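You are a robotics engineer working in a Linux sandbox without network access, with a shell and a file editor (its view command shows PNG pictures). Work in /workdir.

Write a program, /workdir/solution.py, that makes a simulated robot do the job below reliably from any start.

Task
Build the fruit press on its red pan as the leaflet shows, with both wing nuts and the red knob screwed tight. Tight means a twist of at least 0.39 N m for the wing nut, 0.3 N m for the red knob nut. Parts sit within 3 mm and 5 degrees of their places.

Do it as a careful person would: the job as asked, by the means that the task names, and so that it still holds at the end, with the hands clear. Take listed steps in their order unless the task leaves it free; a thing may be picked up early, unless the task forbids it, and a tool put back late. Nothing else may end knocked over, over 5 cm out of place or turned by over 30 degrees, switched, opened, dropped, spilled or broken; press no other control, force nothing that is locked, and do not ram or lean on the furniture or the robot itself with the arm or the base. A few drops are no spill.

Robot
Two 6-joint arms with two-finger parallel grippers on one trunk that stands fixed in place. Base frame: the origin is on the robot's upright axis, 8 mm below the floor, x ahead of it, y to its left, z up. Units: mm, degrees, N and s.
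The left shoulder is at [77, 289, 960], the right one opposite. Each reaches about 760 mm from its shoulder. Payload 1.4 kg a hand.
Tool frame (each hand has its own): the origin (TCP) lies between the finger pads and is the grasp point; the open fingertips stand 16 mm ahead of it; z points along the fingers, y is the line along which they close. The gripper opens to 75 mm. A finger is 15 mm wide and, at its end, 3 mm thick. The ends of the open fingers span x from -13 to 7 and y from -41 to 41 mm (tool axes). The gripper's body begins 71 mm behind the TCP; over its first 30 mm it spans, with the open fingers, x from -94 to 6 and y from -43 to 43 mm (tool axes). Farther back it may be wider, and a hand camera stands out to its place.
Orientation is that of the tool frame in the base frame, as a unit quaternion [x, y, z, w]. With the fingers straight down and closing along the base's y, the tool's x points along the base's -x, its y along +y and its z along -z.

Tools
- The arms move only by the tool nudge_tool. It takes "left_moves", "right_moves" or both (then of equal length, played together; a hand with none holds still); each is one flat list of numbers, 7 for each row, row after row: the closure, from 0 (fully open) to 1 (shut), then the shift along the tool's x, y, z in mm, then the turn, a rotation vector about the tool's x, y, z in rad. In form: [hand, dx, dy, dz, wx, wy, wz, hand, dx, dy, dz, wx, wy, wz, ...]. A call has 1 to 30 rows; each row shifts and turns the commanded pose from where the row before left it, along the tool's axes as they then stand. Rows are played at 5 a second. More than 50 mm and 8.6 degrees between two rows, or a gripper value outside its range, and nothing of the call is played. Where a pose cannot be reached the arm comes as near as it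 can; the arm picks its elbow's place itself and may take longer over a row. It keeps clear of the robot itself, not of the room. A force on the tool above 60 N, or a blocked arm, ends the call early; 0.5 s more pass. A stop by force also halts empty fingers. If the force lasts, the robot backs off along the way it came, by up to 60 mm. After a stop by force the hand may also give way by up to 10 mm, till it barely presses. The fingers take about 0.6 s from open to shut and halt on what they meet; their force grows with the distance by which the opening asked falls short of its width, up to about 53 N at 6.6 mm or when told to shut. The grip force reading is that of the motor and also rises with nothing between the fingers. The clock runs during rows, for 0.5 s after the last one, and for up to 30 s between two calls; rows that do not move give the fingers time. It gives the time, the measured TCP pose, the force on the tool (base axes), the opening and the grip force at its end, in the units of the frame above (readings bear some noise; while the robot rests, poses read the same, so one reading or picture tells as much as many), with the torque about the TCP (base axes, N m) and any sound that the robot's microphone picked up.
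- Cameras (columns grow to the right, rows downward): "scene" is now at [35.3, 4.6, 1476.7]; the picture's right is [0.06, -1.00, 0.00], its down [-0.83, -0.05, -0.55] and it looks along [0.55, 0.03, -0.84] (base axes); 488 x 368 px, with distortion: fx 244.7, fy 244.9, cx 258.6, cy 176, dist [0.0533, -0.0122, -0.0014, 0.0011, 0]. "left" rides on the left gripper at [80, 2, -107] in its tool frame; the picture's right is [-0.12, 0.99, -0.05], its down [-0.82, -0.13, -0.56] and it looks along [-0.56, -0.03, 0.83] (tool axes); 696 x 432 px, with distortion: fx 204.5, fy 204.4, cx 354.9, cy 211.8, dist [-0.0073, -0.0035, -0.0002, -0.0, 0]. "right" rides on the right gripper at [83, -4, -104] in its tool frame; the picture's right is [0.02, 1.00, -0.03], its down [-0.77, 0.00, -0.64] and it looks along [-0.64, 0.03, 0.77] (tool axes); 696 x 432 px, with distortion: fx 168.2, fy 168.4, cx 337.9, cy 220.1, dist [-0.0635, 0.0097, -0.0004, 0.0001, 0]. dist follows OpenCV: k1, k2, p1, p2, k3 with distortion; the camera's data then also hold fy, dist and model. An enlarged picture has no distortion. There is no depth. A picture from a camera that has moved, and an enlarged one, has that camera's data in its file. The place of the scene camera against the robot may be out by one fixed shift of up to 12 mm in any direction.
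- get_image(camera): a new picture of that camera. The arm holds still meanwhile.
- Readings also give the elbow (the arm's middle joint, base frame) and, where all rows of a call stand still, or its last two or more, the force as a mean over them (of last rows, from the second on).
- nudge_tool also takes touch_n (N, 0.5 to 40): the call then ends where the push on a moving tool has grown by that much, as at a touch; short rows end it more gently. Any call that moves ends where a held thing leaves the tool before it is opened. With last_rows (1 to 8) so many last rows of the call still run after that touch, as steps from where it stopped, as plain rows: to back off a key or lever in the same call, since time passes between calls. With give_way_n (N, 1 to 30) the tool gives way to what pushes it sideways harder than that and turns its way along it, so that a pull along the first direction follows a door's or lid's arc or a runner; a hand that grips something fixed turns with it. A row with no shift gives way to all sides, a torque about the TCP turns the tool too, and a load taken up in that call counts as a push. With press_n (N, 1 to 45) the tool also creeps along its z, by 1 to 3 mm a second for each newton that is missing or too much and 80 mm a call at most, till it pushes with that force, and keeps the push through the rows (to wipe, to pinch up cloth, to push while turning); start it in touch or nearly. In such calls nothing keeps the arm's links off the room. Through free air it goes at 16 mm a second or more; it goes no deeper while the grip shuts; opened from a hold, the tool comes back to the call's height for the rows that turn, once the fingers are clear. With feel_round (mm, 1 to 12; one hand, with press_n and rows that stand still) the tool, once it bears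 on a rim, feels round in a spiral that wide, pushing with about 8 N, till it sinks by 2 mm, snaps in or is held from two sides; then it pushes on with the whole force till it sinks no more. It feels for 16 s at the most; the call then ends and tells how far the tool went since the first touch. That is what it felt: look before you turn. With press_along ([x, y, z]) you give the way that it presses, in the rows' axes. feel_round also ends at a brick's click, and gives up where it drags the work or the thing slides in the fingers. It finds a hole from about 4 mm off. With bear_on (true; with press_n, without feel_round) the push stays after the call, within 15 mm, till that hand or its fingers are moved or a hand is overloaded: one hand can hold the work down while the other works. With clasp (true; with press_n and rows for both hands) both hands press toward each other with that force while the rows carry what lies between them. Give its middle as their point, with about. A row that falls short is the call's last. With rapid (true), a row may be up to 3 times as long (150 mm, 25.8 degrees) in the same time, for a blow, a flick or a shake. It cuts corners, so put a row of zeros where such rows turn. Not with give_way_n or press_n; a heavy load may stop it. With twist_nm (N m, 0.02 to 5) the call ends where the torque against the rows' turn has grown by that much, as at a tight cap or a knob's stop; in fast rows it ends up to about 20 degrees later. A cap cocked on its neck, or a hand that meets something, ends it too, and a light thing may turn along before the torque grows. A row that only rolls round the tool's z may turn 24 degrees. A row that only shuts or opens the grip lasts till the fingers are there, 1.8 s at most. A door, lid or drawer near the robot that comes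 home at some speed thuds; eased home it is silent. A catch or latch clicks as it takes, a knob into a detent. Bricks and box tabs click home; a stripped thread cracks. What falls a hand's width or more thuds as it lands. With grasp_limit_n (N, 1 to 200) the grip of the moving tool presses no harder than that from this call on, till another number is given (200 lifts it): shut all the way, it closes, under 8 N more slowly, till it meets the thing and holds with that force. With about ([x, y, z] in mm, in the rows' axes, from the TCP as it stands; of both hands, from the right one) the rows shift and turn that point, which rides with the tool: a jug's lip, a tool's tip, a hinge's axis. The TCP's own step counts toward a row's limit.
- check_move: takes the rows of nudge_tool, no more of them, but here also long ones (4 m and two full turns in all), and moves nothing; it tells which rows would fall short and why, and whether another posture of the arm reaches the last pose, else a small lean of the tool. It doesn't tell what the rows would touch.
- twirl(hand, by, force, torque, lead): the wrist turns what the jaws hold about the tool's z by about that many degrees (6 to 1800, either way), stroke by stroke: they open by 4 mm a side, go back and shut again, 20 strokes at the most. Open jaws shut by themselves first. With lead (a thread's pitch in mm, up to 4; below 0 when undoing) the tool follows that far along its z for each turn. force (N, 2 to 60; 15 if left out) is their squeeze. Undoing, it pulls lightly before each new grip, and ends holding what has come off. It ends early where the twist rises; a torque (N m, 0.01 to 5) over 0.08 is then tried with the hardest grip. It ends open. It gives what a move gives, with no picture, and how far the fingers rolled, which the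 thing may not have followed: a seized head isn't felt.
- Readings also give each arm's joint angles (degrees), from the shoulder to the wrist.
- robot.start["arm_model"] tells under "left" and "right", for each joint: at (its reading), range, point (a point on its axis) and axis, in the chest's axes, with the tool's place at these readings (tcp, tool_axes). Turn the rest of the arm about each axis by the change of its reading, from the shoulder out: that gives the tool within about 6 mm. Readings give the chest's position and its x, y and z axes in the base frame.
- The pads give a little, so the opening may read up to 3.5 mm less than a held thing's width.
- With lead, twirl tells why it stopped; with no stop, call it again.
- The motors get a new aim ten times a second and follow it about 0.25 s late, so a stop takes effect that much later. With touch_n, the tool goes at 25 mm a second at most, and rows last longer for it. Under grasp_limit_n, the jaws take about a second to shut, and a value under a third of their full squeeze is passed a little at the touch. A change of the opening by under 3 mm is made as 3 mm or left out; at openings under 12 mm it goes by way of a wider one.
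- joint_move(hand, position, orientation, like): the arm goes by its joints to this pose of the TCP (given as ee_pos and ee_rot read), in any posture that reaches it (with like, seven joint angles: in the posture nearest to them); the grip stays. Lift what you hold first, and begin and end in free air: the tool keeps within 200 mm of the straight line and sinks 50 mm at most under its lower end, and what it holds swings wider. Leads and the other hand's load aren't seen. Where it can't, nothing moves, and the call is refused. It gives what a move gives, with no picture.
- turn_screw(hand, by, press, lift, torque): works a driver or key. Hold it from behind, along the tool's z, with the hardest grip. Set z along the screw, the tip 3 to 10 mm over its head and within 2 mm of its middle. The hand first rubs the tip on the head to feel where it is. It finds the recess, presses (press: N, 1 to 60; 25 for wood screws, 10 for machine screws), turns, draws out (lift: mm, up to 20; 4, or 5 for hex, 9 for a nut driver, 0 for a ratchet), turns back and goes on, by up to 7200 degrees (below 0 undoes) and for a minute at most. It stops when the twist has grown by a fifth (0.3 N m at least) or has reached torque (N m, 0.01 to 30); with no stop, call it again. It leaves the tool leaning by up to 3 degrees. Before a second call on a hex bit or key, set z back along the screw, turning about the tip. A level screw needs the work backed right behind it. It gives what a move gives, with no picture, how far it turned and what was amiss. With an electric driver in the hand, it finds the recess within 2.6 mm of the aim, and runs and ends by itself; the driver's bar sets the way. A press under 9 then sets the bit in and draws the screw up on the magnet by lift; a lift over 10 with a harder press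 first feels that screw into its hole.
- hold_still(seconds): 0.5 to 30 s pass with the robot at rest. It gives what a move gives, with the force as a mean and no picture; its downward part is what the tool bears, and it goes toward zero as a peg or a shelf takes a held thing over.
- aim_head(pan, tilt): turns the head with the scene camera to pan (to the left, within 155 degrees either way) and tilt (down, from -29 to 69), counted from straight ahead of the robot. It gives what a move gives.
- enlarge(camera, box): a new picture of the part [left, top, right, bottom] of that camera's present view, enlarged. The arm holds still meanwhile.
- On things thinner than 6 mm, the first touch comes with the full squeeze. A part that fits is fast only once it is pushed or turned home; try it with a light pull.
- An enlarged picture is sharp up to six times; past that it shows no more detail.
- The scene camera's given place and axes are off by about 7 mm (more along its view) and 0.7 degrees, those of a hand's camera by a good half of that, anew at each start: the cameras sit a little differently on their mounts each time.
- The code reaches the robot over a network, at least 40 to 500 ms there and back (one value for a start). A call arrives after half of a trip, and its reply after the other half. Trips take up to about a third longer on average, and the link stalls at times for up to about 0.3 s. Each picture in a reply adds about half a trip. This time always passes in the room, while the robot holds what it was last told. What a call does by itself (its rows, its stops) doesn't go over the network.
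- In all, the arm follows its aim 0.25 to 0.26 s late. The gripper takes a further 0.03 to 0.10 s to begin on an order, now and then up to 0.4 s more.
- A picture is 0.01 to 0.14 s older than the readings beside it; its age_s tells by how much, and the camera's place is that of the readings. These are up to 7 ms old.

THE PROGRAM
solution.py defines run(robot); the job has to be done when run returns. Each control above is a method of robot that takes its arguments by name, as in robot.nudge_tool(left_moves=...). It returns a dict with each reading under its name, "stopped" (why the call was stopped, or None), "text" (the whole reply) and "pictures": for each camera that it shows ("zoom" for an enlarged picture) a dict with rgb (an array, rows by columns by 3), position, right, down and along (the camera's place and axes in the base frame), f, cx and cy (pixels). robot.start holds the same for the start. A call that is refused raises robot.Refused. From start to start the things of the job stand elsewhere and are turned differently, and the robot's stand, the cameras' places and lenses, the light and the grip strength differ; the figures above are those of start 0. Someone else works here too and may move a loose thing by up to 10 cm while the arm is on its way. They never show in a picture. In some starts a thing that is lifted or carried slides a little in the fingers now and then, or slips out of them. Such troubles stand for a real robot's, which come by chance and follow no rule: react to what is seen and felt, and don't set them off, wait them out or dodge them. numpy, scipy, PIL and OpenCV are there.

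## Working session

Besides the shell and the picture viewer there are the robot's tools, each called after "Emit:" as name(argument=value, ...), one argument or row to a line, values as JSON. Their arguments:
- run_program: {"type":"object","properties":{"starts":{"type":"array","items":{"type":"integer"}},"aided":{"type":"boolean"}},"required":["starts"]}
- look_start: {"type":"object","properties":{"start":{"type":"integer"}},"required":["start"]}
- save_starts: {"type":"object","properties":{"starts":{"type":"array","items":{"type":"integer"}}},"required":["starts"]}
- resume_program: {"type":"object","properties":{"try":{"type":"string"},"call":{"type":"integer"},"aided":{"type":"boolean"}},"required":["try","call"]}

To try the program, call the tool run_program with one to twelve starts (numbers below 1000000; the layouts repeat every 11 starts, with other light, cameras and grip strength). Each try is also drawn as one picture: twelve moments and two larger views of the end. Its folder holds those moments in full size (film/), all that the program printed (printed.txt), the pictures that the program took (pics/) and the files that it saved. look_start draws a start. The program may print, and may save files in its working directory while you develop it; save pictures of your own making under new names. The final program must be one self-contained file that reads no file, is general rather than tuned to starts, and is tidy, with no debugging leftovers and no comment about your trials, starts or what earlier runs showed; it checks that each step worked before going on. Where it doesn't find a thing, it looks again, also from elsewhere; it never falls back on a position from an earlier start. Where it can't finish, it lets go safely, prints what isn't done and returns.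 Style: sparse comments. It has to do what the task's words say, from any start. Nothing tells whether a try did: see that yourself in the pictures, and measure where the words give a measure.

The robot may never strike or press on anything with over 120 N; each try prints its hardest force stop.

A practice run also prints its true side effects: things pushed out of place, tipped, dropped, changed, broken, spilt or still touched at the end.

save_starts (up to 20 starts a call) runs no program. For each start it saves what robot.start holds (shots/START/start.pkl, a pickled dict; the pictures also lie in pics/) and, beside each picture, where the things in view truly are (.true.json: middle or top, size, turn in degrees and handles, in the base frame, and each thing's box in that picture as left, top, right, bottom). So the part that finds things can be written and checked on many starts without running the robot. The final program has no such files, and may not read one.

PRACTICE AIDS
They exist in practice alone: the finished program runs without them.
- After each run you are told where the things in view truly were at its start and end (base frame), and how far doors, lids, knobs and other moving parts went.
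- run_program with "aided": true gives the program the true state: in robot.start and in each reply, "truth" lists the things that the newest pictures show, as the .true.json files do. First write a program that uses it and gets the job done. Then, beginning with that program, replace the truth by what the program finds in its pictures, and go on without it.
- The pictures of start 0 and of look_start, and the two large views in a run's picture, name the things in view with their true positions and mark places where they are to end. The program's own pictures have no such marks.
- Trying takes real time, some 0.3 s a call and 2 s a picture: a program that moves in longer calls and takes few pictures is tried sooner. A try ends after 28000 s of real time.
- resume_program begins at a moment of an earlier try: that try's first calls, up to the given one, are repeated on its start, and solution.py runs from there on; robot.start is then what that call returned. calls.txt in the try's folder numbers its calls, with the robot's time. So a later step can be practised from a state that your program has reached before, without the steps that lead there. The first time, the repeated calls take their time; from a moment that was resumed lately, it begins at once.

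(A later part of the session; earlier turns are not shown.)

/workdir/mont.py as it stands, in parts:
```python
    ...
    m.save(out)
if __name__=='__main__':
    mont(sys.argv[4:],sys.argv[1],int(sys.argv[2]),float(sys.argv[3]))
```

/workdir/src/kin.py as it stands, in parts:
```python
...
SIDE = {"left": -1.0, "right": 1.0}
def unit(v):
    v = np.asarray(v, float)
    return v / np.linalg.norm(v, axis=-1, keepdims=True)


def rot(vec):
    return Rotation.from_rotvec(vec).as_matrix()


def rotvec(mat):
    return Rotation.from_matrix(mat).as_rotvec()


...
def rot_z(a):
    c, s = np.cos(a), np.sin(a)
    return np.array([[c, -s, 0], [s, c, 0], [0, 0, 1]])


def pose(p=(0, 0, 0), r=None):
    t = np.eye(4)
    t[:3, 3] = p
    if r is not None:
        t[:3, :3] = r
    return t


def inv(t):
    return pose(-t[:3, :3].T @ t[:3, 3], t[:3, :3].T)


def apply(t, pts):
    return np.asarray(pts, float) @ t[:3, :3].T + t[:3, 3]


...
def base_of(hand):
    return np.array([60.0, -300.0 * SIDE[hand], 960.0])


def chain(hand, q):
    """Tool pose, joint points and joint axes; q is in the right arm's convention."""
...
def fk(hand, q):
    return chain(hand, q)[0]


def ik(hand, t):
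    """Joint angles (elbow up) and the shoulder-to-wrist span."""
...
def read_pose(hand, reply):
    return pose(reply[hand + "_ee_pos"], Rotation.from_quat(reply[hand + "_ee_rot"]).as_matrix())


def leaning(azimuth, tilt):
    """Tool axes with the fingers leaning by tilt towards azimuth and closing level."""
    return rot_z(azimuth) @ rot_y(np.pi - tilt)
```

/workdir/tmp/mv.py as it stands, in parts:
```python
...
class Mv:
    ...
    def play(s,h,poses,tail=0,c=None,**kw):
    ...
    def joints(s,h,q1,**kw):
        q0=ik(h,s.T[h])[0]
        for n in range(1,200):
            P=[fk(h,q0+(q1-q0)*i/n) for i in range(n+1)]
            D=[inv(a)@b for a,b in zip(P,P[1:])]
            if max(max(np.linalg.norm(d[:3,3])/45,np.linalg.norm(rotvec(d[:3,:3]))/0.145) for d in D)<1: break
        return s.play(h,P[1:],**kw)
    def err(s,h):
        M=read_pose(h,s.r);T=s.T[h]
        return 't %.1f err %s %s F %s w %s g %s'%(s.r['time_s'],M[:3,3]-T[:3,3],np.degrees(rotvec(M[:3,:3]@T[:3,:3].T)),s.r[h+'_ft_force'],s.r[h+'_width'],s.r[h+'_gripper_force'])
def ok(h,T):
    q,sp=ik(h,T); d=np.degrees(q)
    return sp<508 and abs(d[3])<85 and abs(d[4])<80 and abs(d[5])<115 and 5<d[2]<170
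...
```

View /workdir/tmp/a.png

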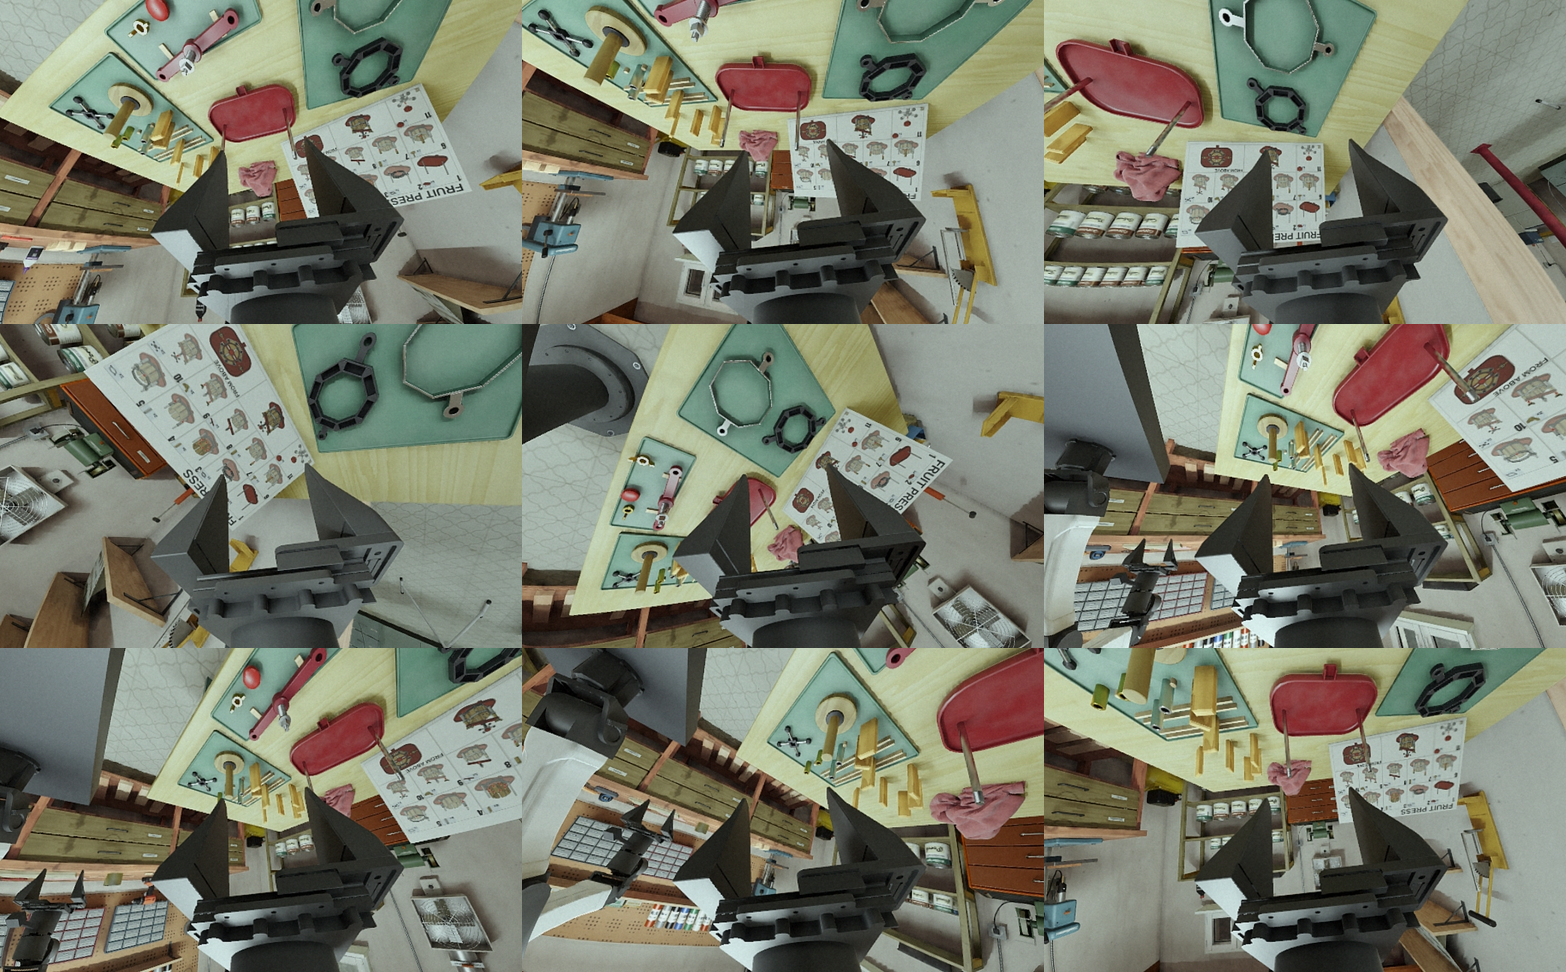

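```bash
cd /workdir; mkdir -p dev; cat > dev/ba.py <<'E'
import sys,pickle,cv2,time; sys.path.insert(0,'/workdir/src')
from kin import *
import scipy.sparse as sp
from scipy.sparse.linalg import spsolve
np.set_printoptions(precision=2,suppress=True,linewidth=200)
def campose(p):
    R=np.column_stack([p['right'],p['down'],p['along']]); u,_,v=np.linalg.svd(R)
    return pose(p['position'],u@v)
def feats(p,hand=True):
    g=cv2.cvtColor(p['rgb'],cv2.COLOR_RGB2GRAY)
    m=np.full(g.shape,255,np.uint8)
    if hand is not False: m=hand
    k,d=cv2.SIFT_create(2500,contrastThreshold=0.02).detectAndCompute(g,m)
    uv=np.array([x.pt for x in k])-0.25+0.5
    K=np.array([[p['f'],0,p['cx']],[0,p.get('fy',p['f']),p['cy']],[0,0,1]])
    n=cv2.undistortPointsIter(uv[:,None],K,np.array(p.get('dist',[0,0,0,0,0]),float),None,None,(3,50,1e-8))[:,0]
    d=np.sqrt(d/d.sum(1,keepdims=True))
    return n,d.astype(np.float32),np.array([x.size for x in k])
def build(pics,masks):
    F=[feats(p,m) for p,m in zip(pics,masks)]; C=[campose(p) for p in pics]
    off=np.cumsum([0]+[len(f[0]) for f in F]); par=np.arange(off[-1]); own={}
    def find(a):
        while par[a]!=a: par[a]=par[par[a]]; a=par[a]
        return a
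    E=[]
    for i in range(len(F)):
        for j in range(i):
            if C[i][:3,2]@C[j][:3,2]<0.5: continue
            S=F[i][1]@F[j][1].T
            b=S.argmax(1); s1=S[np.arange(len(b)),b]; mut=S.argmax(0)[b]==np.arange(len(b))
            S[np.arange(len(b)),b]=0; s2=S.max(1)
            g=np.where(mut&((1-s1)<0.64*(1-s2)))[0]
            if len(g)<15: continue
            a=F[i][0][g]; c=F[j][0][b[g]]
            Em,inl=cv2.findEssentialMat(a,c,np.eye(3),cv2.USAC_ACCURATE,0.999,1.0/min(pics[i]['f'],pics[j]['f']))
            if inl is None or inl.sum()<14 or inl.mean()<0.4: continue
            for k in g[inl[:,0]>0]: E.append((-s1[k],off[i]+k,off[j]+b[k]))
    img=np.repeat(np.arange(len(F)),np.diff(off))
    for _,a,b in sorted(E):
        ra,rb=find(a),find(b)
        if ra==rb: continue
        A=own.get(ra,{img[ra]});B=own.get(rb,{img[rb]})
        if A&B: continue
        par[ra]=rb; own[rb]=A|B; own.pop(ra,None)
    root=np.array([find(a) for a in range(off[-1])]); cnt=np.bincount(root,minlength=off[-1])
    keep=cnt[root]>=3
    _,pid=np.unique(root[keep],return_inverse=True)
    return C,img[keep],pid,np.vstack([f[0] for f in F])[keep],np.concatenate([f[2] for f in F])[keep]
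def tri(C,ci,pi,n):
    C=np.array(C); d=unit(np.einsum('nij,nj->ni',C[ci,:3,:3],np.c_[n,np.ones(len(n))]))
    P=np.eye(3)-d[:,:,None]*d[:,None]
    A=np.zeros((pi.max()+1,3,3));b=np.zeros((pi.max()+1,3));m=np.zeros((pi.max()+1,3));c=np.bincount(pi)[:,None]+1e-9
    np.add.at(A,pi,P);np.add.at(b,pi,np.einsum('nij,nj->ni',P,C[ci,:3,3]));np.add.at(m,pi,C[ci,:3,3]+d*1000)
    return np.linalg.solve(A+1e-3*np.eye(3),(b+1e-3*m/c)[...,None])[...,0]
def ba(C0,ci,pi,n,f,sig,its=40):
    C=np.array(C0).copy(); X=tri(C,ci,pi,n); nc=len(C)
    for it in range(its):
        if it in(4,8,12): X=tri(C,ci,pi,n)
        R=C[ci,:3,:3]; D=X[pi]-C[ci,:3,3]; Y=np.einsum('nji,nj->ni',R,D); z=np.maximum(Y[:,2],30)
        r=(Y[:,:2]/z[:,None]-n)*f[:,None]
        Jy=np.zeros((len(z),2,3));Jy[:,0,0]=Jy[:,1,1]=1/z;Jy[:,:,2]=-Y[:,:2]/z[:,None]**2
        JX=np.einsum('nij,nkj->nik',Jy,R)*f[:,None,None]
        Jc=np.concatenate([-JX,np.cross(JX,D[:,None,:])],2)
        e=np.linalg.norm(r,axis=1); s=max(0.5,12*0.75**it); w=1/(1+(e/s)**2)*(Y[:,2]>30)/0.3**2
        Hp=np.zeros((len(X),3,3));np.add.at(Hp,pi,np.einsum('n,nia,nib->nab',w,JX,JX));Hp+=np.eye(3)*1e-5+Hp*np.eye(3)*1e-5
        gp=np.zeros((len(X),3));np.add.at(gp,pi,np.einsum('n,nia,ni->na',w,JX,r))
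        Hc=np.zeros((nc,6,6));np.add.at(Hc,ci,np.einsum('n,nia,nib->nab',w,Jc,Jc))
        gc=np.zeros((nc,6));np.add.at(gc,ci,np.einsum('n,nia,ni->na',w,Jc,r))
        for k in range(nc):
            d=np.r_[C[k,:3,3]-C0[k][:3,3],rotvec(C[k,:3,:3]@C0[k][:3,:3].T)]
            W=1/np.repeat(sig[k],3)**2; Hc[k]+=np.diag(W); gc[k]+=W*d
        B=np.einsum('n,nia,nib->nab',w,Jc,JX)
        rr=(ci[:,None,None]*6+np.arange(6)[None,:,None]+0*B).astype(int);cc=(pi[:,None,None]*3+np.arange(3)[None,None]+0*B).astype(int)
        Bm=sp.csr_matrix((B.ravel(),(rr.ravel(),cc.ravel())),shape=(nc*6,len(X)*3))
        Hi=sp.bsr_matrix((np.linalg.inv(Hp),np.arange(len(X)),np.arange(len(X)+1))).tocsr()
        S=sp.block_diag(list(Hc)).toarray()-(Bm@Hi@Bm.T).toarray()
        dc=-np.linalg.solve(S,gc.ravel()-Bm@(Hi@gp.ravel())); dX=-(Hi@(gp.ravel()+Bm.T@dc)).reshape(-1,3)
        X+=dX; dc=dc.reshape(-1,6)
        for k in range(nc): C[k,:3,3]+=dc[k,:3]; C[k,:3,:3]=rot(dc[k,3:])@C[k,:3,:3]
    print('median',np.median(e),'inl',(e<1).mean(),len(e),len(X))
    return C,X,e,np.bincount(ci,e<1,nc)
if __name__=='__main__':
    d=pickle.load(open(sys.argv[1]+'/data.pkl','rb'))
    pics=[o['pic'] for o in d['out']]+d['sc']
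    M={}
    for h in SIDE:
        G=np.array([o['pic']['rgb'].max(2) for o in d['out'] if o['h']==h])
        m=(np.percentile(G,70,axis=0)<105).astype(np.uint8); m[:180]=0
        M[h]=255-255*cv2.dilate(m,np.ones((25,25),np.uint8))
    masks=[M[o['h']] for o in d['out']]+[False]*len(d['sc'])
    t=time.time();C0,ci,pi,n,sz=build(pics,masks);print(time.time()-t)
    f=np.array([p['f'] for p in pics])[ci]/np.maximum(1,sz/4)**.5
    sig=[(10,0.06)]*len(d['out'])+[(3,0.005)]*len(d['sc'])
    C,X,e,cnt=ba(C0,ci,pi,n,f,np.array(sig))
    for k in range(0,len(C),4):
        D=inv(C0[k])@C[k]; print(k,int(cnt[k]),C[k,:3,3]-C0[k][:3,3],np.degrees(rotvec(C[k,:3,:3]@C0[k][:3,:3].T)),'cam',np.degrees(rotvec(D[:3,:3])))
    pickle.dump(dict(C=C,C0=C0,X=X,cnt=cnt,ci=ci,pi=pi,n=n,f=f,e=e),open(sys.argv[1]+'/ba.pkl','wb'))
E
python3 dev/ba.py runs/005_start0 > tmp/o0.txt & python3 dev/ba.py runs/005_start2 > tmp/o2.txt; wait; cat tmp/o0.txt tmp/o2.txt
```

```text
102.6862781047821
median 0.352912105540022 inl 0.776010150302557 40984 6204
0 595 [ 4.12 -5.23  3.23] [-0.37  0.28  2.02] cam [ 0.3   1.41 -1.49]
4 744 [ 3.07 -4.09  5.06] [-1.2   0.7   1.76] cam [ 0.35  1.29 -1.8 ]
8 297 [4.94 5.84 1.14] [-0.4   0.77  2.42] cam [-0.55  1.86 -1.68]
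12 267 [ 3.39 -5.36  1.07] [-0.82 -0.26  1.96] cam [ 0.07  0.99 -1.89]
16 356 [-0.8  -5.28  2.47] [0.4  0.87 2.29] cam [ 0.76  1.45 -1.86]
20 371 [-1.27 -3.96  4.04] [0.06 1.67 1.92] cam [ 0.86  1.52 -1.85]
24 652 [ 4.32 -2.78  2.72] [-0.72 -0.22  1.62] cam [-0.06  1.46 -1.03]
28 570 [ 6.2  -1.21  2.1 ] [-0.21  1.24  2.02] cam [-0.04  2.05 -1.22]
32 144 [-3.17 -5.33  1.08] [0.21 0.53 2.25] cam [ 0.53  0.92 -2.07]
36 570 [4.31 5.93 0.08] [ 3.87  1.68 -3.3 ] cam [ 2.09 -2.45  4.28]
40 126 [16.76 -8.9   2.86] [ 2.15  3.54 -3.59] cam [ 0.13 -5.03  2.18]
44 400 [-1.62  3.18  0.14] [ 1.05  3.23 -2.87] cam [ 2.39 -2.42  2.86]
48 398 [-2.98 -1.11 -1.18] [-0.93  3.05 -3.23] cam [ 2.69 -2.78  2.38]
52 359 [ 1.72  3.88 -0.45] [-0.67  1.89 -3.56] cam [ 1.96 -3.3   1.39]
56 609 [ 5.65  4.31 -0.98] [ 2.3   2.03 -2.98] cam [ 2.37 -2.59  2.44]
60 495 [0.39 4.83 1.27] [ 1.93  3.03 -3.27] cam [ 2.23 -2.43  3.56]
64 138 [-6.55 -5.16 -2.34] [ 0.23  2.79 -4.12] cam [ 0.58 -1.34  4.76]
68 424 [-0.5   3.02 -0.12] [ 2.55  3.55 -3.06] cam [ 2.14 -2.49  4.2 ]
72 306 [-2.58  1.44 -2.43] [0.06 0.05 0.15] cam [-0.05 -0.13 -0.09]
76 48 [-2.56  3.15 -2.13] [-0.03  0.04  0.06] cam [-0.05 -0.01 -0.06]
85.8152825832367
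median 0.3286318553127079 inl 0.8046058725952735 46419 6346
0 714 [1.1  3.25 1.94] [ 4.01  0.96 -2.49] cam [ 1.63 -0.33  4.52]
4 778 [3.85 2.69 5.  ] [ 4.1   0.24 -2.16] cam [ 3.64 -0.46  2.85]
8 890 [2.8 2.2 4.7] [ 4.05  0.49 -2.27] cam [ 3.4  -0.48  3.16]
12 1016 [1.13 2.79 1.74] [ 4.06  1.21 -1.39] cam [ 3.49 -0.74  2.68]
16 556 [0.97 1.52 2.7 ] [ 3.19  2.27 -2.25] cam [ 1.78 -0.2   4.14]
20 587 [ 3.18 -4.46  3.26] [ 1.46  3.26 -2.17] cam [ 3.68 -1.67  1.07]
24 296 [ 4.6  -7.43 -4.2 ] [ 1.04  3.24 -1.74] cam [1.62 1.43 3.15]
28 658 [ 1.9  -5.14  3.53] [ 3.87  2.09 -1.59] cam [ 2.99 -3.35  1.31]
32 573 [ 1.59  2.42 -6.77] [ 3.68  0.92 -1.38] cam [0.27 0.75 3.96]
36 449 [ 1.32 -7.13  3.98] [ 1.46 -2.2   0.46] cam [-2.13  0.89  1.35]
40 303 [ -5.37 -12.6    3.78] [ 1.85 -1.3   0.03] cam [1.35 1.06 1.47]
44 366 [1.27 1.91 2.41] [ 1.55 -0.29  0.73] cam [-1.06  1.01  0.95]
48 368 [ 0.72  5.82 -1.63] [1.07 0.75 0.34] cam [-0.4   0.73  1.06]
52 332 [-0.2   2.99 -1.71] [ 1.58  0.93 -0.13] cam [0.33 0.81 1.62]
56 557 [ 2.85 -8.02  4.42] [ 1.84 -0.83  0.6 ] cam [-0.66  1.09  1.67]
60 391 [ 2.2  -1.25  2.34] [ 1.85 -0.95  0.37] cam [-1.58  0.82  1.13]
64 156 [-6.48  3.95 -4.74] [ 2.23 -0.69 -0.87] cam [-2.12 -1.25  0.4 ]
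68 315 [ 2.81 -4.25  3.94] [ 1.67 -1.05  0.45] cam [-1.72  0.63  0.84]
72 333 [-0.62  0.17 -1.88] [-0.11 -0.02  0.22] cam [ 0.04 -0.02 -0.24]
76 60 [-1.54  0.81 -0.03] [-0.16  0.01  0.21] cam [ 0.03  0.03 -0.26]
```

```bash
cd /workdir; cat > dev/fit.py <<'E'
import sys,pickle; sys.path.insert(0,'/workdir/src'); sys.path.insert(0,'/workdir/dev')
from kin import *
from ba import campose
from scipy.optimize import least_squares
def grav(h,q):
    T,P,A=chain(h,q)
    pts=[(P[1]+P[2])/2,(P[2]+P[3])/2,P[3],P[4],P[4]+60*T[:3,2]]; ms=[1.5,1.0,0.45,0.4,1.0]; first=[1,2,3,4,5]
    tau=np.zeros(6)
    for p,m,f in zip(pts,ms,first):
        for j in range(f+1): tau[j]+=A[j]@np.cross(p-P[j],[0,0,-9.81*m])/1000
    return tau
for run in sys.argv[1:]:
  d=pickle.load(open(run+'/data.pkl','rb')); b=pickle.load(open(run+'/ba.pkl','rb'))
  for h in SIDE:
    I=[i for i,o in enumerate(d['out']) if o['h']==h and b['cnt'][i]>200]
    Tm=[read_pose(h,d['out'][i]['r']) for i in I]; Q=np.array([ik(h,T)[0] for T in Tm])
    Qc=np.array([ik(h,d['out'][i]['cmd'])[0] for i in I])
    prev=np.array([np.sign(ik(h,d['out'][i]['cmd'])[0]-ik(h,d['out'][i-1]['cmd'])[0]) for i in I])
    Ms=np.array([inv(T)@b['C0'][i] for T,i in zip(Tm,I)]); M=pose(Ms[:,:3,3].mean(0),Rotation.from_matrix(Ms[:,:3,:3]).mean().as_matrix())
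    G=np.array([grav(h,q) for q in Q])
    print(run,h,len(I),'mount spread',Ms[:,:3,3].std(0))
    def res(x,use):
        out=[]
        for k,i in enumerate(I):
            q=Q[k]+np.radians(x[:6])
            if 'g' in use: q=q+np.radians(x[19:25])*G[k]
            if 'b' in use: q=q+np.radians(x[25:31])*prev[k]
            if 's' in use: q=q+np.radians(x[31:37])*np.tanh(G[k]/0.05)
            if 'k' in use: q=q+np.radians(x[37:43])*(Q[k]-Q.mean(0))
            C=fk(h,q)@M@pose(x[6:9],rot(np.radians(x[9:12])))
            C=pose(x[12:15],None)@pose(base_of(h))@pose(r=rot(np.radians(x[15:18])))@pose(-base_of(h))@C
            c=np.array([500,0,900.]);C[:3,3]=c+(C[:3,3]-c)*(1+x[18]/100)
            out+=[*(b['C'][i][:3,3]-C[:3,3]),*(np.degrees(rotvec(b['C'][i][:3,:3]@C[:3,:3].T))*5)]
        return np.r_[out,x*0.03]
    for use in ['','g','b','gb','gs','gbs','gk']:
        s=least_squares(res,np.zeros(43),args=(use,),loss='soft_l1'); r=s.fun[:-43].reshape(-1,6)/[1,1,1,5,5,5]; x=s.x
        print(' ',use.ljust(3),'rms',np.sqrt((r**2).mean(0)),'off',x[:6],'mount',x[6:12]); print('      base',x[12:19],*[f'{c}{x[a:a+6]}' for c,a in zip('gbsk',(19,25,31,37)) if c in use])
E
python3 dev/fit.py runs/005_start0 > tmp/o0.txt & python3 dev/fit.py runs/005_start2 > tmp/o2.txt; wait; cat tmp/o0.txt tmp/o2.txt
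```

```text
runs/005_start0 left 35 mount spread [0.2  0.23 0.17]
      rms [0.42 0.53 0.33 0.12 0.08 0.16] off [-0.08  0.69  0.52 -0.18 -0.24 -1.47] mount [ 0.29  4.69  2.44 -0.32  0.5  -0.76]
      base [ 1.73  0.78  3.45  0.13 -0.49 -0.04  0.08]
  g   rms [0.39 0.5  0.27 0.04 0.05 0.12] off [-0.05  0.31  0.6  -0.08 -0.17 -1.47] mount [ 0.28  4.42  3.15 -0.41  0.51 -0.76]
      base [ 2.64  0.25  2.5   0.11 -0.6  -0.06  0.2 ] g[ 0.    0.03 -0.02  0.27  1.31  0.  ]
  b   rms [0.23 0.4  0.35 0.11 0.09 0.12] off [-0.07  0.69  0.48 -0.13 -0.23 -1.48] mount [ 0.32  4.77  2.7  -0.31  0.51 -0.77]
      base [ 1.81  0.77  3.04  0.14 -0.51 -0.06  0.18] b[-0.1   0.02  0.   -0.01 -0.07 -0.03]
  gb  rms [0.2  0.38 0.26 0.04 0.05 0.08] off [-0.05  0.29  0.4  -0.01 -0.17 -1.46] mount [ 0.29  4.52  3.34 -0.4   0.51 -0.77]
      base [ 2.57  0.23  2.07  0.12 -0.6  -0.05  0.28] g[ 0.    0.04 -0.    0.27  1.27  0.  ] b[-0.09 -0.    0.01  0.   -0.02 -0.03]
  gs  rms [0.37 0.48 0.27 0.04 0.05 0.12] off [-0.07  0.16  0.32 -0.06 -0.17 -1.47] mount [ 0.27  4.39  3.12 -0.39  0.52 -0.76]
      base [ 2.6   0.3   2.63  0.11 -0.6  -0.04  0.19] g[-0.    0.03 -0.02  0.28  0.36 -0.  ] s[ 0.    0.16  0.32 -0.06  0.15  0.  ]
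  gbs rms [0.2  0.37 0.26 0.04 0.05 0.07] off [-0.05  0.15  0.22 -0.02 -0.16 -1.46] mount [ 0.29  4.5   3.31 -0.39  0.52 -0.77]
      base [ 2.55  0.27  2.14  0.12 -0.6  -0.06  0.27] g[ 0.    0.04 -0.01  0.27  0.63  0.  ] b[-0.09 -0.    0.01  0.   -0.02 -0.03] s[ 0.    0.15  0.22 -0.02  0.1   0.  ]
  gk  rms [0.37 0.49 0.27 0.04 0.05 0.12] off [-0.05  0.28  0.64 -0.01 -0.13 -1.47] mount [ 0.29  4.63  3.14 -0.41  0.5  -0.76]
      base [ 2.78  0.03  1.91  0.11 -0.6  -0.05  0.36] g[ 0.    0.04 -0.03  0.22  3.03 -0.  ] k[-0.12 -0.12 -0.07 -0.09  0.82 -0.02]
runs/005_start0 right 32 mount spread [0.18 0.2  0.29]
      rms [0.38 0.64 0.5  0.11 0.12 0.14] off [-0.08  1.3   0.47  1.7  -0.49  4.18] mount [ 1.96  1.79 -0.33 -0.01  0.02 -0.12]
      base [ 9.42 -4.99  0.28  0.07 -1.05 -0.09  0.19]
  g   rms [0.36 0.64 0.45 0.05 0.06 0.12] off [-0.1   0.85  0.92  1.9  -0.52  4.18] mount [ 1.96  1.54  0.52 -0.14  0.01 -0.15]
      base [10.88 -4.1  -1.9   0.1  -1.13 -0.08  0.44] g[ 0.    0.03 -0.1   0.45  1.44  0.  ]
  b   rms [0.3  0.52 0.49 0.09 0.11 0.1 ] off [-0.09  1.32  0.57  1.58 -0.51  4.1 ] mount [ 1.91  1.3   0.16 -0.03 -0.02 -0.08]
      base [ 9.03 -4.88  1.36  0.07 -1.05 -0.09  0.25] b[-0.1  -0.01 -0.01 -0.01 -0.06 -0.03]
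  gb  rms [0.27 0.52 0.44 0.05 0.05 0.08] off [-0.09  0.87  0.9   1.77 -0.55  4.11] mount [ 1.9   1.13  0.9  -0.14 -0.03 -0.11]
      base [10.45 -4.05 -0.95  0.08 -1.13 -0.1   0.49] g[-0.    0.03 -0.09  0.47  1.32 -0.  ] b[-0.09 -0.02  0.    0.01 -0.02 -0.03]
  gs  rms [0.35 0.65 0.45 0.05 0.05 0.11] off [-0.1   0.42  0.48  1.   -0.52  4.19] mount [ 1.96  1.55  0.54 -0.16  0.02 -0.14]
      base [10.89 -4.08 -1.94  0.09 -1.13 -0.08  0.45] g[-0.    0.03 -0.11  0.45  0.43 -0.  ] s[-0.    0.43  0.46  0.92  0.14  0.  ]
  gbs rms [0.26 0.52 0.43 0.05 0.05 0.07] off [-0.1   0.44  0.46  0.92 -0.55  4.12] mount [ 1.9   1.16  0.91 -0.15 -0.02 -0.11]
      base [10.46 -4.04 -1.02  0.07 -1.13 -0.1   0.5 ] g[ 0.    0.03 -0.09  0.48  0.24  0.  ] b[-0.09 -0.02  0.    0.01 -0.01 -0.03] s[0.   0.43 0.46 0.86 0.15 0.  ]
  gk  rms [0.36 0.62 0.46 0.05 0.05 0.12] off [-0.09 -0.04  1.88  2.13 -0.5   4.17] mount [ 1.98  2.07  0.36 -0.16  0.01 -0.14]
      base [11.64 -3.48 -2.92  0.1  -1.13 -0.09  0.67] g[ 0.    0.12 -0.23  0.12  2.83  0.  ] k[-0.05 -0.91 -0.25 -0.5   0.66 -0.  ]
runs/005_start2 left 36 mount spread [0.26 0.28 0.22]
      rms [0.37 0.6  0.32 0.13 0.12 0.13] off [-0.67  0.49  0.5   2.79 -2.16  0.57] mount [-0.52  2.69  0.2   0.37 -0.88  0.69]
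      base [10.49 -0.48 -1.55 -0.47 -0.71 -0.66 -0.29]
  g   rms [0.36 0.56 0.28 0.06 0.06 0.12] off [-0.66  0.11 -0.02  2.94 -2.09  0.57] mount [-0.47  2.35  0.91  0.3  -0.89  0.7 ]
      base [11.35 -1.06 -2.75 -0.5  -0.81 -0.64 -0.18] g[0.   0.03 0.06 0.29 1.2  0.  ]
  b   rms [0.26 0.44 0.32 0.13 0.1  0.11] off [-0.64  0.5   0.35  2.93 -2.15  0.6 ] mount [-0.53  2.76  0.2   0.37 -0.89  0.67]
      base [10.68 -0.98 -2.57 -0.47 -0.72 -0.66 -0.12] b[-0.09 -0.01 -0.01 -0.05 -0.04 -0.01]
  gb  rms [0.22 0.38 0.26 0.06 0.05 0.09] off [-0.65  0.14  0.15  2.93 -2.08  0.6 ] mount [-0.48  2.45  0.83  0.3  -0.87  0.68]
      base [11.31 -1.24 -3.03 -0.49 -0.82 -0.65 -0.07] g[0.   0.03 0.03 0.29 1.25 0.  ] b[-0.09 -0.02 -0.   -0.01 -0.01 -0.01]
  gs  rms [0.35 0.56 0.28 0.06 0.06 0.12] off [-0.66  0.06  0.    1.45 -2.09  0.57] mount [-0.48  2.34  0.9   0.31 -0.88  0.69]
      base [11.33 -1.03 -2.68 -0.5  -0.82 -0.64 -0.18] g[0.   0.03 0.06 0.29 0.77 0.  ] s[ 0.    0.05 -0.    1.47  0.07  0.  ]
  gbs rms [0.21 0.38 0.26 0.06 0.05 0.09] off [-0.65  0.07  0.09  1.46 -2.08  0.6 ] mount [-0.48  2.44  0.81  0.31 -0.87  0.68]
      base [11.29 -1.21 -2.97 -0.49 -0.82 -0.65 -0.08] g[-0.    0.03  0.03  0.29  0.73 -0.  ] b[-0.09 -0.02 -0.   -0.01 -0.01 -0.01] s[-0.    0.07  0.09  1.46  0.08  0.  ]
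  gk  rms [0.35 0.54 0.27 0.06 0.06 0.11] off [-0.65  0.7  -0.81  2.92 -2.    0.57] mount [-0.47  2.26  0.99  0.3  -0.89  0.7 ]
      base [11.06 -0.91 -2.71 -0.49 -0.81 -0.65 -0.21] g[ 0.   -0.03  0.17  0.37  4.5  -0.  ] k[-0.02  0.59  0.06  0.17  1.6   0.02]
runs/005_start2 right 32 mount spread [0.16 0.25 0.2 ]
      rms [0.42 0.57 0.32 0.11 0.11 0.16] off [-0.62  0.82  0.52 -1.81 -2.93 -0.25] mount [-0.7   1.25  8.84  0.04 -0.23  0.41]
      base [-11.19  -4.05   6.79  -0.7   -1.01  -0.59  -0.13]
  g   rms [0.38 0.57 0.26 0.06 0.07 0.12] off [-0.61  0.43  0.6  -1.65 -2.96 -0.27] mount [-0.75  0.94  9.76 -0.04 -0.25  0.39]
      base [-10.14  -3.45   5.57  -0.67  -1.15  -0.63   0.01] g[ 0.    0.03 -0.02  0.27  1.7   0.  ]
  b   rms [0.33 0.5  0.29 0.08 0.1  0.13] off [-0.61  0.84  0.67 -1.97 -2.97 -0.33] mount [-0.78  0.64  9.37  0.03 -0.27  0.45]
      base [-11.6   -3.95   8.2   -0.7   -1.03  -0.61  -0.12] b[-0.1  -0.   -0.01 -0.01 -0.07 -0.04]
  gb  rms [0.29 0.48 0.26 0.06 0.06 0.08] off [-0.63  0.43  0.58 -1.75 -3.   -0.33] mount [-0.83  0.49 10.13 -0.03 -0.29  0.43]
      base [-10.48  -3.31   6.41  -0.69  -1.15  -0.62   0.04] g[ 0.    0.03 -0.01  0.3   1.61 -0.  ] b[-0.09 -0.01 -0.    0.   -0.01 -0.03]
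  gs  rms [0.38 0.57 0.26 0.06 0.07 0.12] off [-0.63  0.21  0.31 -0.85 -2.97 -0.27] mount [-0.73  0.96  9.77 -0.04 -0.25  0.4 ]
      base [-10.14  -3.45   5.56  -0.68  -1.14  -0.6    0.01] g[ 0.    0.03 -0.03  0.28  1.    0.  ] s[ 0.    0.21  0.3  -0.79  0.08  0.  ]
  gbs rms [0.28 0.48 0.26 0.06 0.07 0.08] off [-0.62  0.21  0.3  -0.92 -3.   -0.34] mount [-0.82  0.51 10.15 -0.04 -0.29  0.43]
      base [-10.48  -3.32   6.4   -0.69  -1.14  -0.62   0.05] g[-0.    0.03 -0.01  0.3   0.94 -0.  ] b[-0.09 -0.02 -0.    0.   -0.01 -0.03] s[ 0.    0.21  0.3  -0.83  0.08  0.  ]
  gk  rms [0.37 0.55 0.25 0.05 0.07 0.11] off [-0.62  0.28  0.7  -1.21 -2.98 -0.27] mount [-0.71  1.4   9.52 -0.04 -0.24  0.38]
      base [-9.09 -2.64  3.7  -0.66 -1.16 -0.63  0.31] g[-0.    0.04 -0.04 -0.12  1.04  0.  ] k[-0.08 -0.23 -0.26 -0.53 -0.37 -0.07]
```

```bash
cd /workdir
cat > dev/fit0.py <<'E'
import sys,pickle; sys.argv=sys.argv[:1]; sys.path.insert(0,'/workdir/dev')
from fit import *
run='runs/005_start0'
d=pickle.load(open(run+'/data.pkl','rb')); b=pickle.load(open(run+'/ba.pkl','rb'))
X=b['X']; good=np.bincount(b['pi'],b['e']<0.7)>=6
P=X[good&(abs(X[:,2]-750)<25)&(X[:,0]>300)&(X[:,0]<1000)&(abs(X[:,1])<600)]
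rng=np.random.default_rng(0);best=(0,)
for k in range(3000):
    s=P[rng.choice(len(P),3,False)]; c=np.linalg.solve(np.c_[s[:,:2],np.ones(3)],s[:,2]); r=P[:,2]-np.c_[P[:,:2],np.ones(len(P))]@c
    n=(abs(r)<1).sum()
    if n>best[0]: best=(n,c,r)
print(len(P),best[:2],np.degrees(best[1][:2]),np.histogram(best[2],np.arange(-10,20,1))[0])
cal={}
for h in SIDE:
    I=[i for i,o in enumerate(d['out']) if o['h']==h and b['cnt'][i]>200]
    Tm=[read_pose(h,d['out'][i]['r']) for i in I]; Q=np.array([ik(h,T)[0] for T in Tm])
    Ms=np.array([inv(T)@b['C0'][i] for T,i in zip(Tm,I)]); M=pose(Ms[:,:3,3].mean(0),Rotation.from_matrix(Ms[:,:3,:3]).mean().as_matrix())
    def parts(x): return np.radians(x[:6]),pose(x[12:15]+base_of(h),rot(np.radians(x[15:18])))@pose(-base_of(h)),M@pose(x[6:9],rot(np.radians(x[9:12])))
    def res(x):
        o,B,Mo=parts(x);out=[]
        for k,i in enumerate(I):
            C=B@fk(h,Q[k]+o)@Mo
            out+=[*(b['C'][i][:3,3]-C[:3,3]),*(np.degrees(rotvec(b['C'][i][:3,:3]@C[:3,:3].T))*5)]
        return np.r_[out,x*0.03]
    cal[h]=parts(least_squares(res,np.zeros(18)).x)
pickle.dump(cal,open('tmp/cal0.pkl','wb'))
E
python3 dev/fit0.py
cat > tmp/t3.py <<'E'
def run(robot):
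    m=Mv(robot); cal=pickle.load(open('/workdir/tmp/cal0.pkl','rb')); out=[]
    park={'left':np.radians([75,10,85,70,0,0]),'right':np.radians([-75,10,85,70,0,0])}
    def toq(h,T): return ik(h,inv(cal[h][1])@T)[0]-cal[h][0]
    def now(h): return cal[h][1]@fk(h,ik(h,read_pose(h,m.r))[0]+cal[h][0])
    def shoot(h,name,X,rad,full=False):
        C=now(h)@cal[h][2]; p0=robot.start['pictures'][h]; y=apply(inv(C),X)
        n=y[:2]/y[2]; k=p0['dist']; r2=n@n; n=n*(1+k[0]*r2+k[1]*r2*r2)
        u=n*p0['f']+[p0['cx'],p0['cy']]; s=rad*p0['f']/y[2]*np.sqrt(1+r2)
        box=[max(0,u[0]-s*1.6),max(0,u[1]-s),min(696,u[0]+s*1.6),min(432,u[1]+s)]
        try: p=robot.enlarge(camera=h,box=[int(x) for x in box])['pictures']['zoom']
        except robot.Refused as e: print(name,e); return
        out.append(dict(h=h,name=name,C=C,pic=p,T={k:now(k) for k in SIDE},r={k:v for k,v in m.r.items() if k not in('pictures','truth')}))
        if full: out[-1]['full']=robot.get_image(camera=h)['pictures'][h]
    def view(h,az,tilt,roll,p):
        T=pose(p,leaning(np.radians(az),np.radians(tilt))@rot_z(np.radians(roll))); q=toq(h,T)
        if not ok(h,fk(h,q)): print('notok',h,az,tilt,roll,p,np.degrees(q)); return False
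        m.joints(h,q,tail=2); return True
    m.joints('right',park['right'])
    L='left';R='right'
    front=[('bar',[432,70,790],75),('nutL',[362,150,765],25),('knob',[368,50,765],25),('nutR',[375,0,765],25)]
    for az,t,ro,p in [(-30,5,0,[470,40,930]),(-30,5,80,[430,90,930]),(-30,5,-80,[420,50,930]),(-30,45,0,[430,60,900])]:
        view(L,az,t,ro,[p[0]-20,p[1]+20,1000])
        if view(L,az,t,ro,p):
            for f in front: shoot(L,*f)
        view(L,az,t,ro,[p[0]-20,p[1]+20,1000])
    for az,t,ro,p in [(-20,25,0,[600,120,980]),(0,30,60,[590,120,980])]:
        if view(L,az,t,ro,p):
            shoot(L,'pan',[570,83,760],110,True); shoot(L,'rodL',[580,170,915],25); shoot(L,'rodR',[561,-5,915],25)
    view(L,10,10,0,[480,380,980])
    for az,t,ro,p in [(10,5,0,[480,380,850]),(10,5,90,[430,330,850]),(10,45,0,[480,380,860])]:
        if view(L,az,t,ro,p): shoot(L,'hoop',[414,365,762],80); shoot(L,'hoopeye',[411,277,762],30)
    for az,t,ro,p in [(10,25,0,[630,390,850]),(10,20,80,[590,350,850]),(10,50,0,[600,380,850])]:
        if view(L,az,t,ro,p): shoot(L,'ring',[574,381,762],80); shoot(L,'ringeye',[519,313,762],30)
    view(L,10,10,0,[480,380,1000]); m.joints(L,park[L])
    rt=[('plate',[408,-158,815],75),('handle',[395,-270,765],50),('sleeveS',[477,-321,774],30),('sleeveL',[522,-255,783],40),('stave',[573,-178,800],55)]
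    for az,t,ro,p in [(10,5,0,[480,-250,920]),(10,5,-90,[440,-220,920]),(10,45,0,[430,-250,920])]:
        view(R,az,t,ro,[p[0],p[1],1000])
        if view(R,az,t,ro,p):
            for f in rt: shoot(R,*f)
        view(R,az,t,ro,[p[0],p[1],1000])
    # look at the left gripper with the right camera and the scene camera
    for az,t,ro in [(-30,0,0),(-30,0,90),(-30,0,-60),(-30,0,30),(-30,60,0),(-30,60,90)]:
        view(R,50,45,0,[300,-130,1080])
        view(L,az,t,ro,[400,150,1030])
        c=apply(now(L),[0,0,-70]); shoot(R,'grip',c,130); shoot(R,'fing',apply(now(L),[0,0,-25]),55)
        r=robot.get_image(camera='scene')
    for c in (0,0.5,0.8,1.0):
        m.play(L,[m.T[L]],tail=4,c=c); print(m.err(L)); shoot(L,'tip',apply(now(L),[0,0,-15]),45); shoot(R,'fing',apply(now(L),[0,0,-25]),55)
    pickle.dump(out,open('data.pkl','wb'))
E
cat src/kin.py tmp/mv.py tmp/t3.py > solution.py
```

```text
290 (np.int64(57), array([ -0.  ,   0.02, 762.48])) [-0.05  0.99] [ 7  3 12 11 11  9  9 20 17 23 34 10 12 14 17 13  7 10  2  3  2  2  1  1  2  0  0  0  0]
```

Emit:
run_program(
  starts=[0],
)

```text
start 0: the program ran to its end; ended at 88 s after 100 calls; force stops 0; side effects: none; picture: runs/006_start0/film.png
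truly, at the start (base frame, mm): press pan middle [570.0, 83.0, 839.0], turned -96.0 degrees; foot ring middle [574.0, 381.0, 762.0], turned -129.0 degrees; oak stave middle [499.0, -147.0, 800.0], turned -137.0 degrees; oak stave middle [573.0, -178.0, 800.0], turned -81.0 degrees; oak stave middle [472.0, -121.0, 800.0], turned 86.0 degrees; oak stave middle [688.0, -291.0, 795.0], turned 127.0 degrees; oak stave middle [663.0, -112.0, 795.0], turned 3.0 degrees; oak stave middle [727.0, -131.0, 795.0], turned -101.0 degrees; oak stave middle [772.0, -175.0, 795.0], turned 62.0 degrees; oak stave middle [678.0, -192.0, 795.0], turned 173.0 degrees; long sleeve middle [522.0, -255.0, 783.0], turned 155.0 degrees; short sleeve middle [468.0, -259.0, 774.0], turned -105.0 degrees; long sleeve middle [487.0, -203.0, 783.0], turned -140.0 degrees; short sleeve middle [477.0, -321.0, 774.0], turned -8.0 degrees; top hoop middle [414.0, 365.0, 762.0], turned -92.0 degrees; press plate middle [408.0, -158.0, 815.0], turned 114.0 degrees
truly, at the end (base frame, mm): press pan middle [570.0, 83.0, 839.0], turned -96.0 degrees; foot ring middle [574.0, 381.0, 762.0], turned -129.0 degrees; oak stave middle [499.0, -147.0, 800.0], turned -137.0 degrees; oak stave middle [573.0, -178.0, 800.0], turned -81.0 degrees; oak stave middle [472.0, -121.0, 800.0], turned 86.0 degrees; oak stave middle [688.0, -291.0, 795.0], turned 127.0 degrees; oak stave middle [663.0, -112.0, 795.0], turned 3.0 degrees; oak stave middle [727.0, -131.0, 795.0], turned -101.0 degrees; oak stave middle [772.0, -175.0, 795.0], turned 62.0 degrees; oak stave middle [678.0, -192.0, 795.0], turned 173.0 degrees; long sleeve middle [522.0, -255.0, 783.0], turned 155.0 degrees; long sleeve middle [487.0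, -203.0, 783.0], turned -140.0 degrees; short sleeve middle [477.0, -321.0, 774.0], turned -8.0 degrees; top hoop middle [414.0, 365.0, 762.0], turned -92.0 degrees; press plate middle [408.0, -158.0, 815.0], turned 114.0 degrees; screw beam middle [381.0, 52.0, 805.0], turned 97.0 degrees
notok left -30 5 0 [450, 60, 1000] [-31.42  58.41  13.17 102.73   0.48  -0.1 ]
notok left -30 5 0 [470, 40, 930] [-32.2   66.44  13.17  94.7    0.41  -0.88]
notok left -30 5 0 [450, 60, 1000] [-31.42  58.41  13.17 102.73   0.48  -0.1 ]
notok left -20 25 0 [600, 120, 980] [-18.28  62.32  13.17  78.9    1.17   2.8 ]
notok left 0 30 60 [590, 120, 980] [-25.02  62.45  13.17  76.17 -11.73  39.19]
notok left 10 25 0 [630, 390, 850] [ 8.96 66.32 32.81 55.34 -0.2   0.4 ]
notok right 10 5 0 [480, -250, 1000] [ 7.97 43.28 38.72 90.58  0.23 -6.34]
notok right 10 5 0 [480, -250, 1000] [ 7.97 43.28 38.72 90.58  0.23 -6.34]
notok left -30 0 0 [400, 150, 1030] [-24.37  37.46  42.7   99.19   0.57   6.98]
notok left -30 0 90 [400, 150, 1030] [-30.5   22.98  65.24  91.09   0.61  90.84]
notok left -30 0 -60 [400, 150, 1030] [-18.62  31.6   52.35  95.42   0.52 -47.27]
notok left -30 0 30 [400, 150, 1030] [-27.36  34.63  47.39  97.31   0.59  33.99]
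t 82.2 err [0.47 0.39 0.47] [0.33 0.3  0.05] F [0.5, -0.3, 0.0] w 75.0 g 0.0
t 84.1 err [ 0.47  0.99 -0.03] [0.24 0.14 0.12] F [0.6, 0.2, -0.1] w 38.0 g 0.1
t 86.0 err [-0.23  0.89 -0.53] [0.24 0.14 0.12] F [0.6, 0.4, -0.5] w 15.0 g 0.0
t 87.9 err [-0.53  0.39 -0.63] [0.33 0.3  0.05] F [-0.4, -0.3, -0.3] w 0.0 g 40.5
```

```bash
cd /workdir; cat > dev/show.py <<'E'
import sys,pickle,cv2,numpy as np
d=pickle.load(open(sys.argv[1],'rb')); names=sys.argv[4:]; cols=int(sys.argv[2]); sc=float(sys.argv[3])
ims=[]
for i,o in enumerate(d):
    if o['name'] in names or str(i) in names:
        im=o['pic']['rgb'][...,::-1].copy(); im=np.clip(255*(im/255.)**0.75,0,255).astype(np.uint8); im=cv2.resize(im,None,fx=sc,fy=sc,interpolation=cv2.INTER_AREA if sc<1 else cv2.INTER_CUBIC)
        cv2.putText(im,f"{i} {o['name']}",(4,18),0,0.6,(0,255,255),2); ims.append(im)
H=max(i.shape[0] for i in ims);W=max(i.shape[1] for i in ims)
m=np.zeros((H*((len(ims)+cols-1)//cols),W*cols,3),np.uint8)
for j,i in enumerate(ims): m[j//cols*H:j//cols*H+i.shape[0],j%cols*W:j%cols*W+i.shape[1]]=i
cv2.imwrite('/workdir/tmp/a.png',m)
E
python3 -c "
import pickle
d=pickle.load(open('runs/006_start0/data.pkl','rb')); print([(i,o['name']) for i,o in enumerate(d)])"; python3 dev/show.py runs/006_start0/data.pkl 3 0.75 bar nutL knob nutR
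```

```text
[(0, 'bar'), (1, 'nutL'), (2, 'knob'), (3, 'nutR'), (4, 'bar'), (5, 'nutL'), (6, 'knob'), (7, 'nutR'), (8, 'bar'), (9, 'nutL'), (10, 'knob'), (11, 'nutR'), (12, 'hoop'), (13, 'hoopeye'), (14, 'hoop'), (15, 'hoopeye'), (16, 'hoop'), (17, 'hoopeye'), (18, 'ring'), (19, 'ringeye'), (20, 'ring'), (21, 'ringeye'), (22, 'plate'), (23, 'handle'), (24, 'sleeveS'), (25, 'sleeveL'), (26, 'stave'), (27, 'plate'), (28, 'handle'), (29, 'sleeveS'), (30, 'sleeveL'), (31, 'stave'), (32, 'plate'), (33, 'handle'), (34, 'sleeveS'), (35, 'sleeveL'), (36, 'stave'), (37, 'grip'), (38, 'fing'), (39, 'grip'), (40, 'fing'), (41, 'grip'), (42, 'fing'), (43, 'grip'), (44, 'fing'), (45, 'grip'), (46, 'fing'), (47, 'grip'), (48, 'fing'), (49, 'tip'), (50, 'fing'), (51, 'tip'), (52, 'fing'), (53, 'tip'), (54, 'fing'), (55, 'tip'), (56, 'fing')]
```

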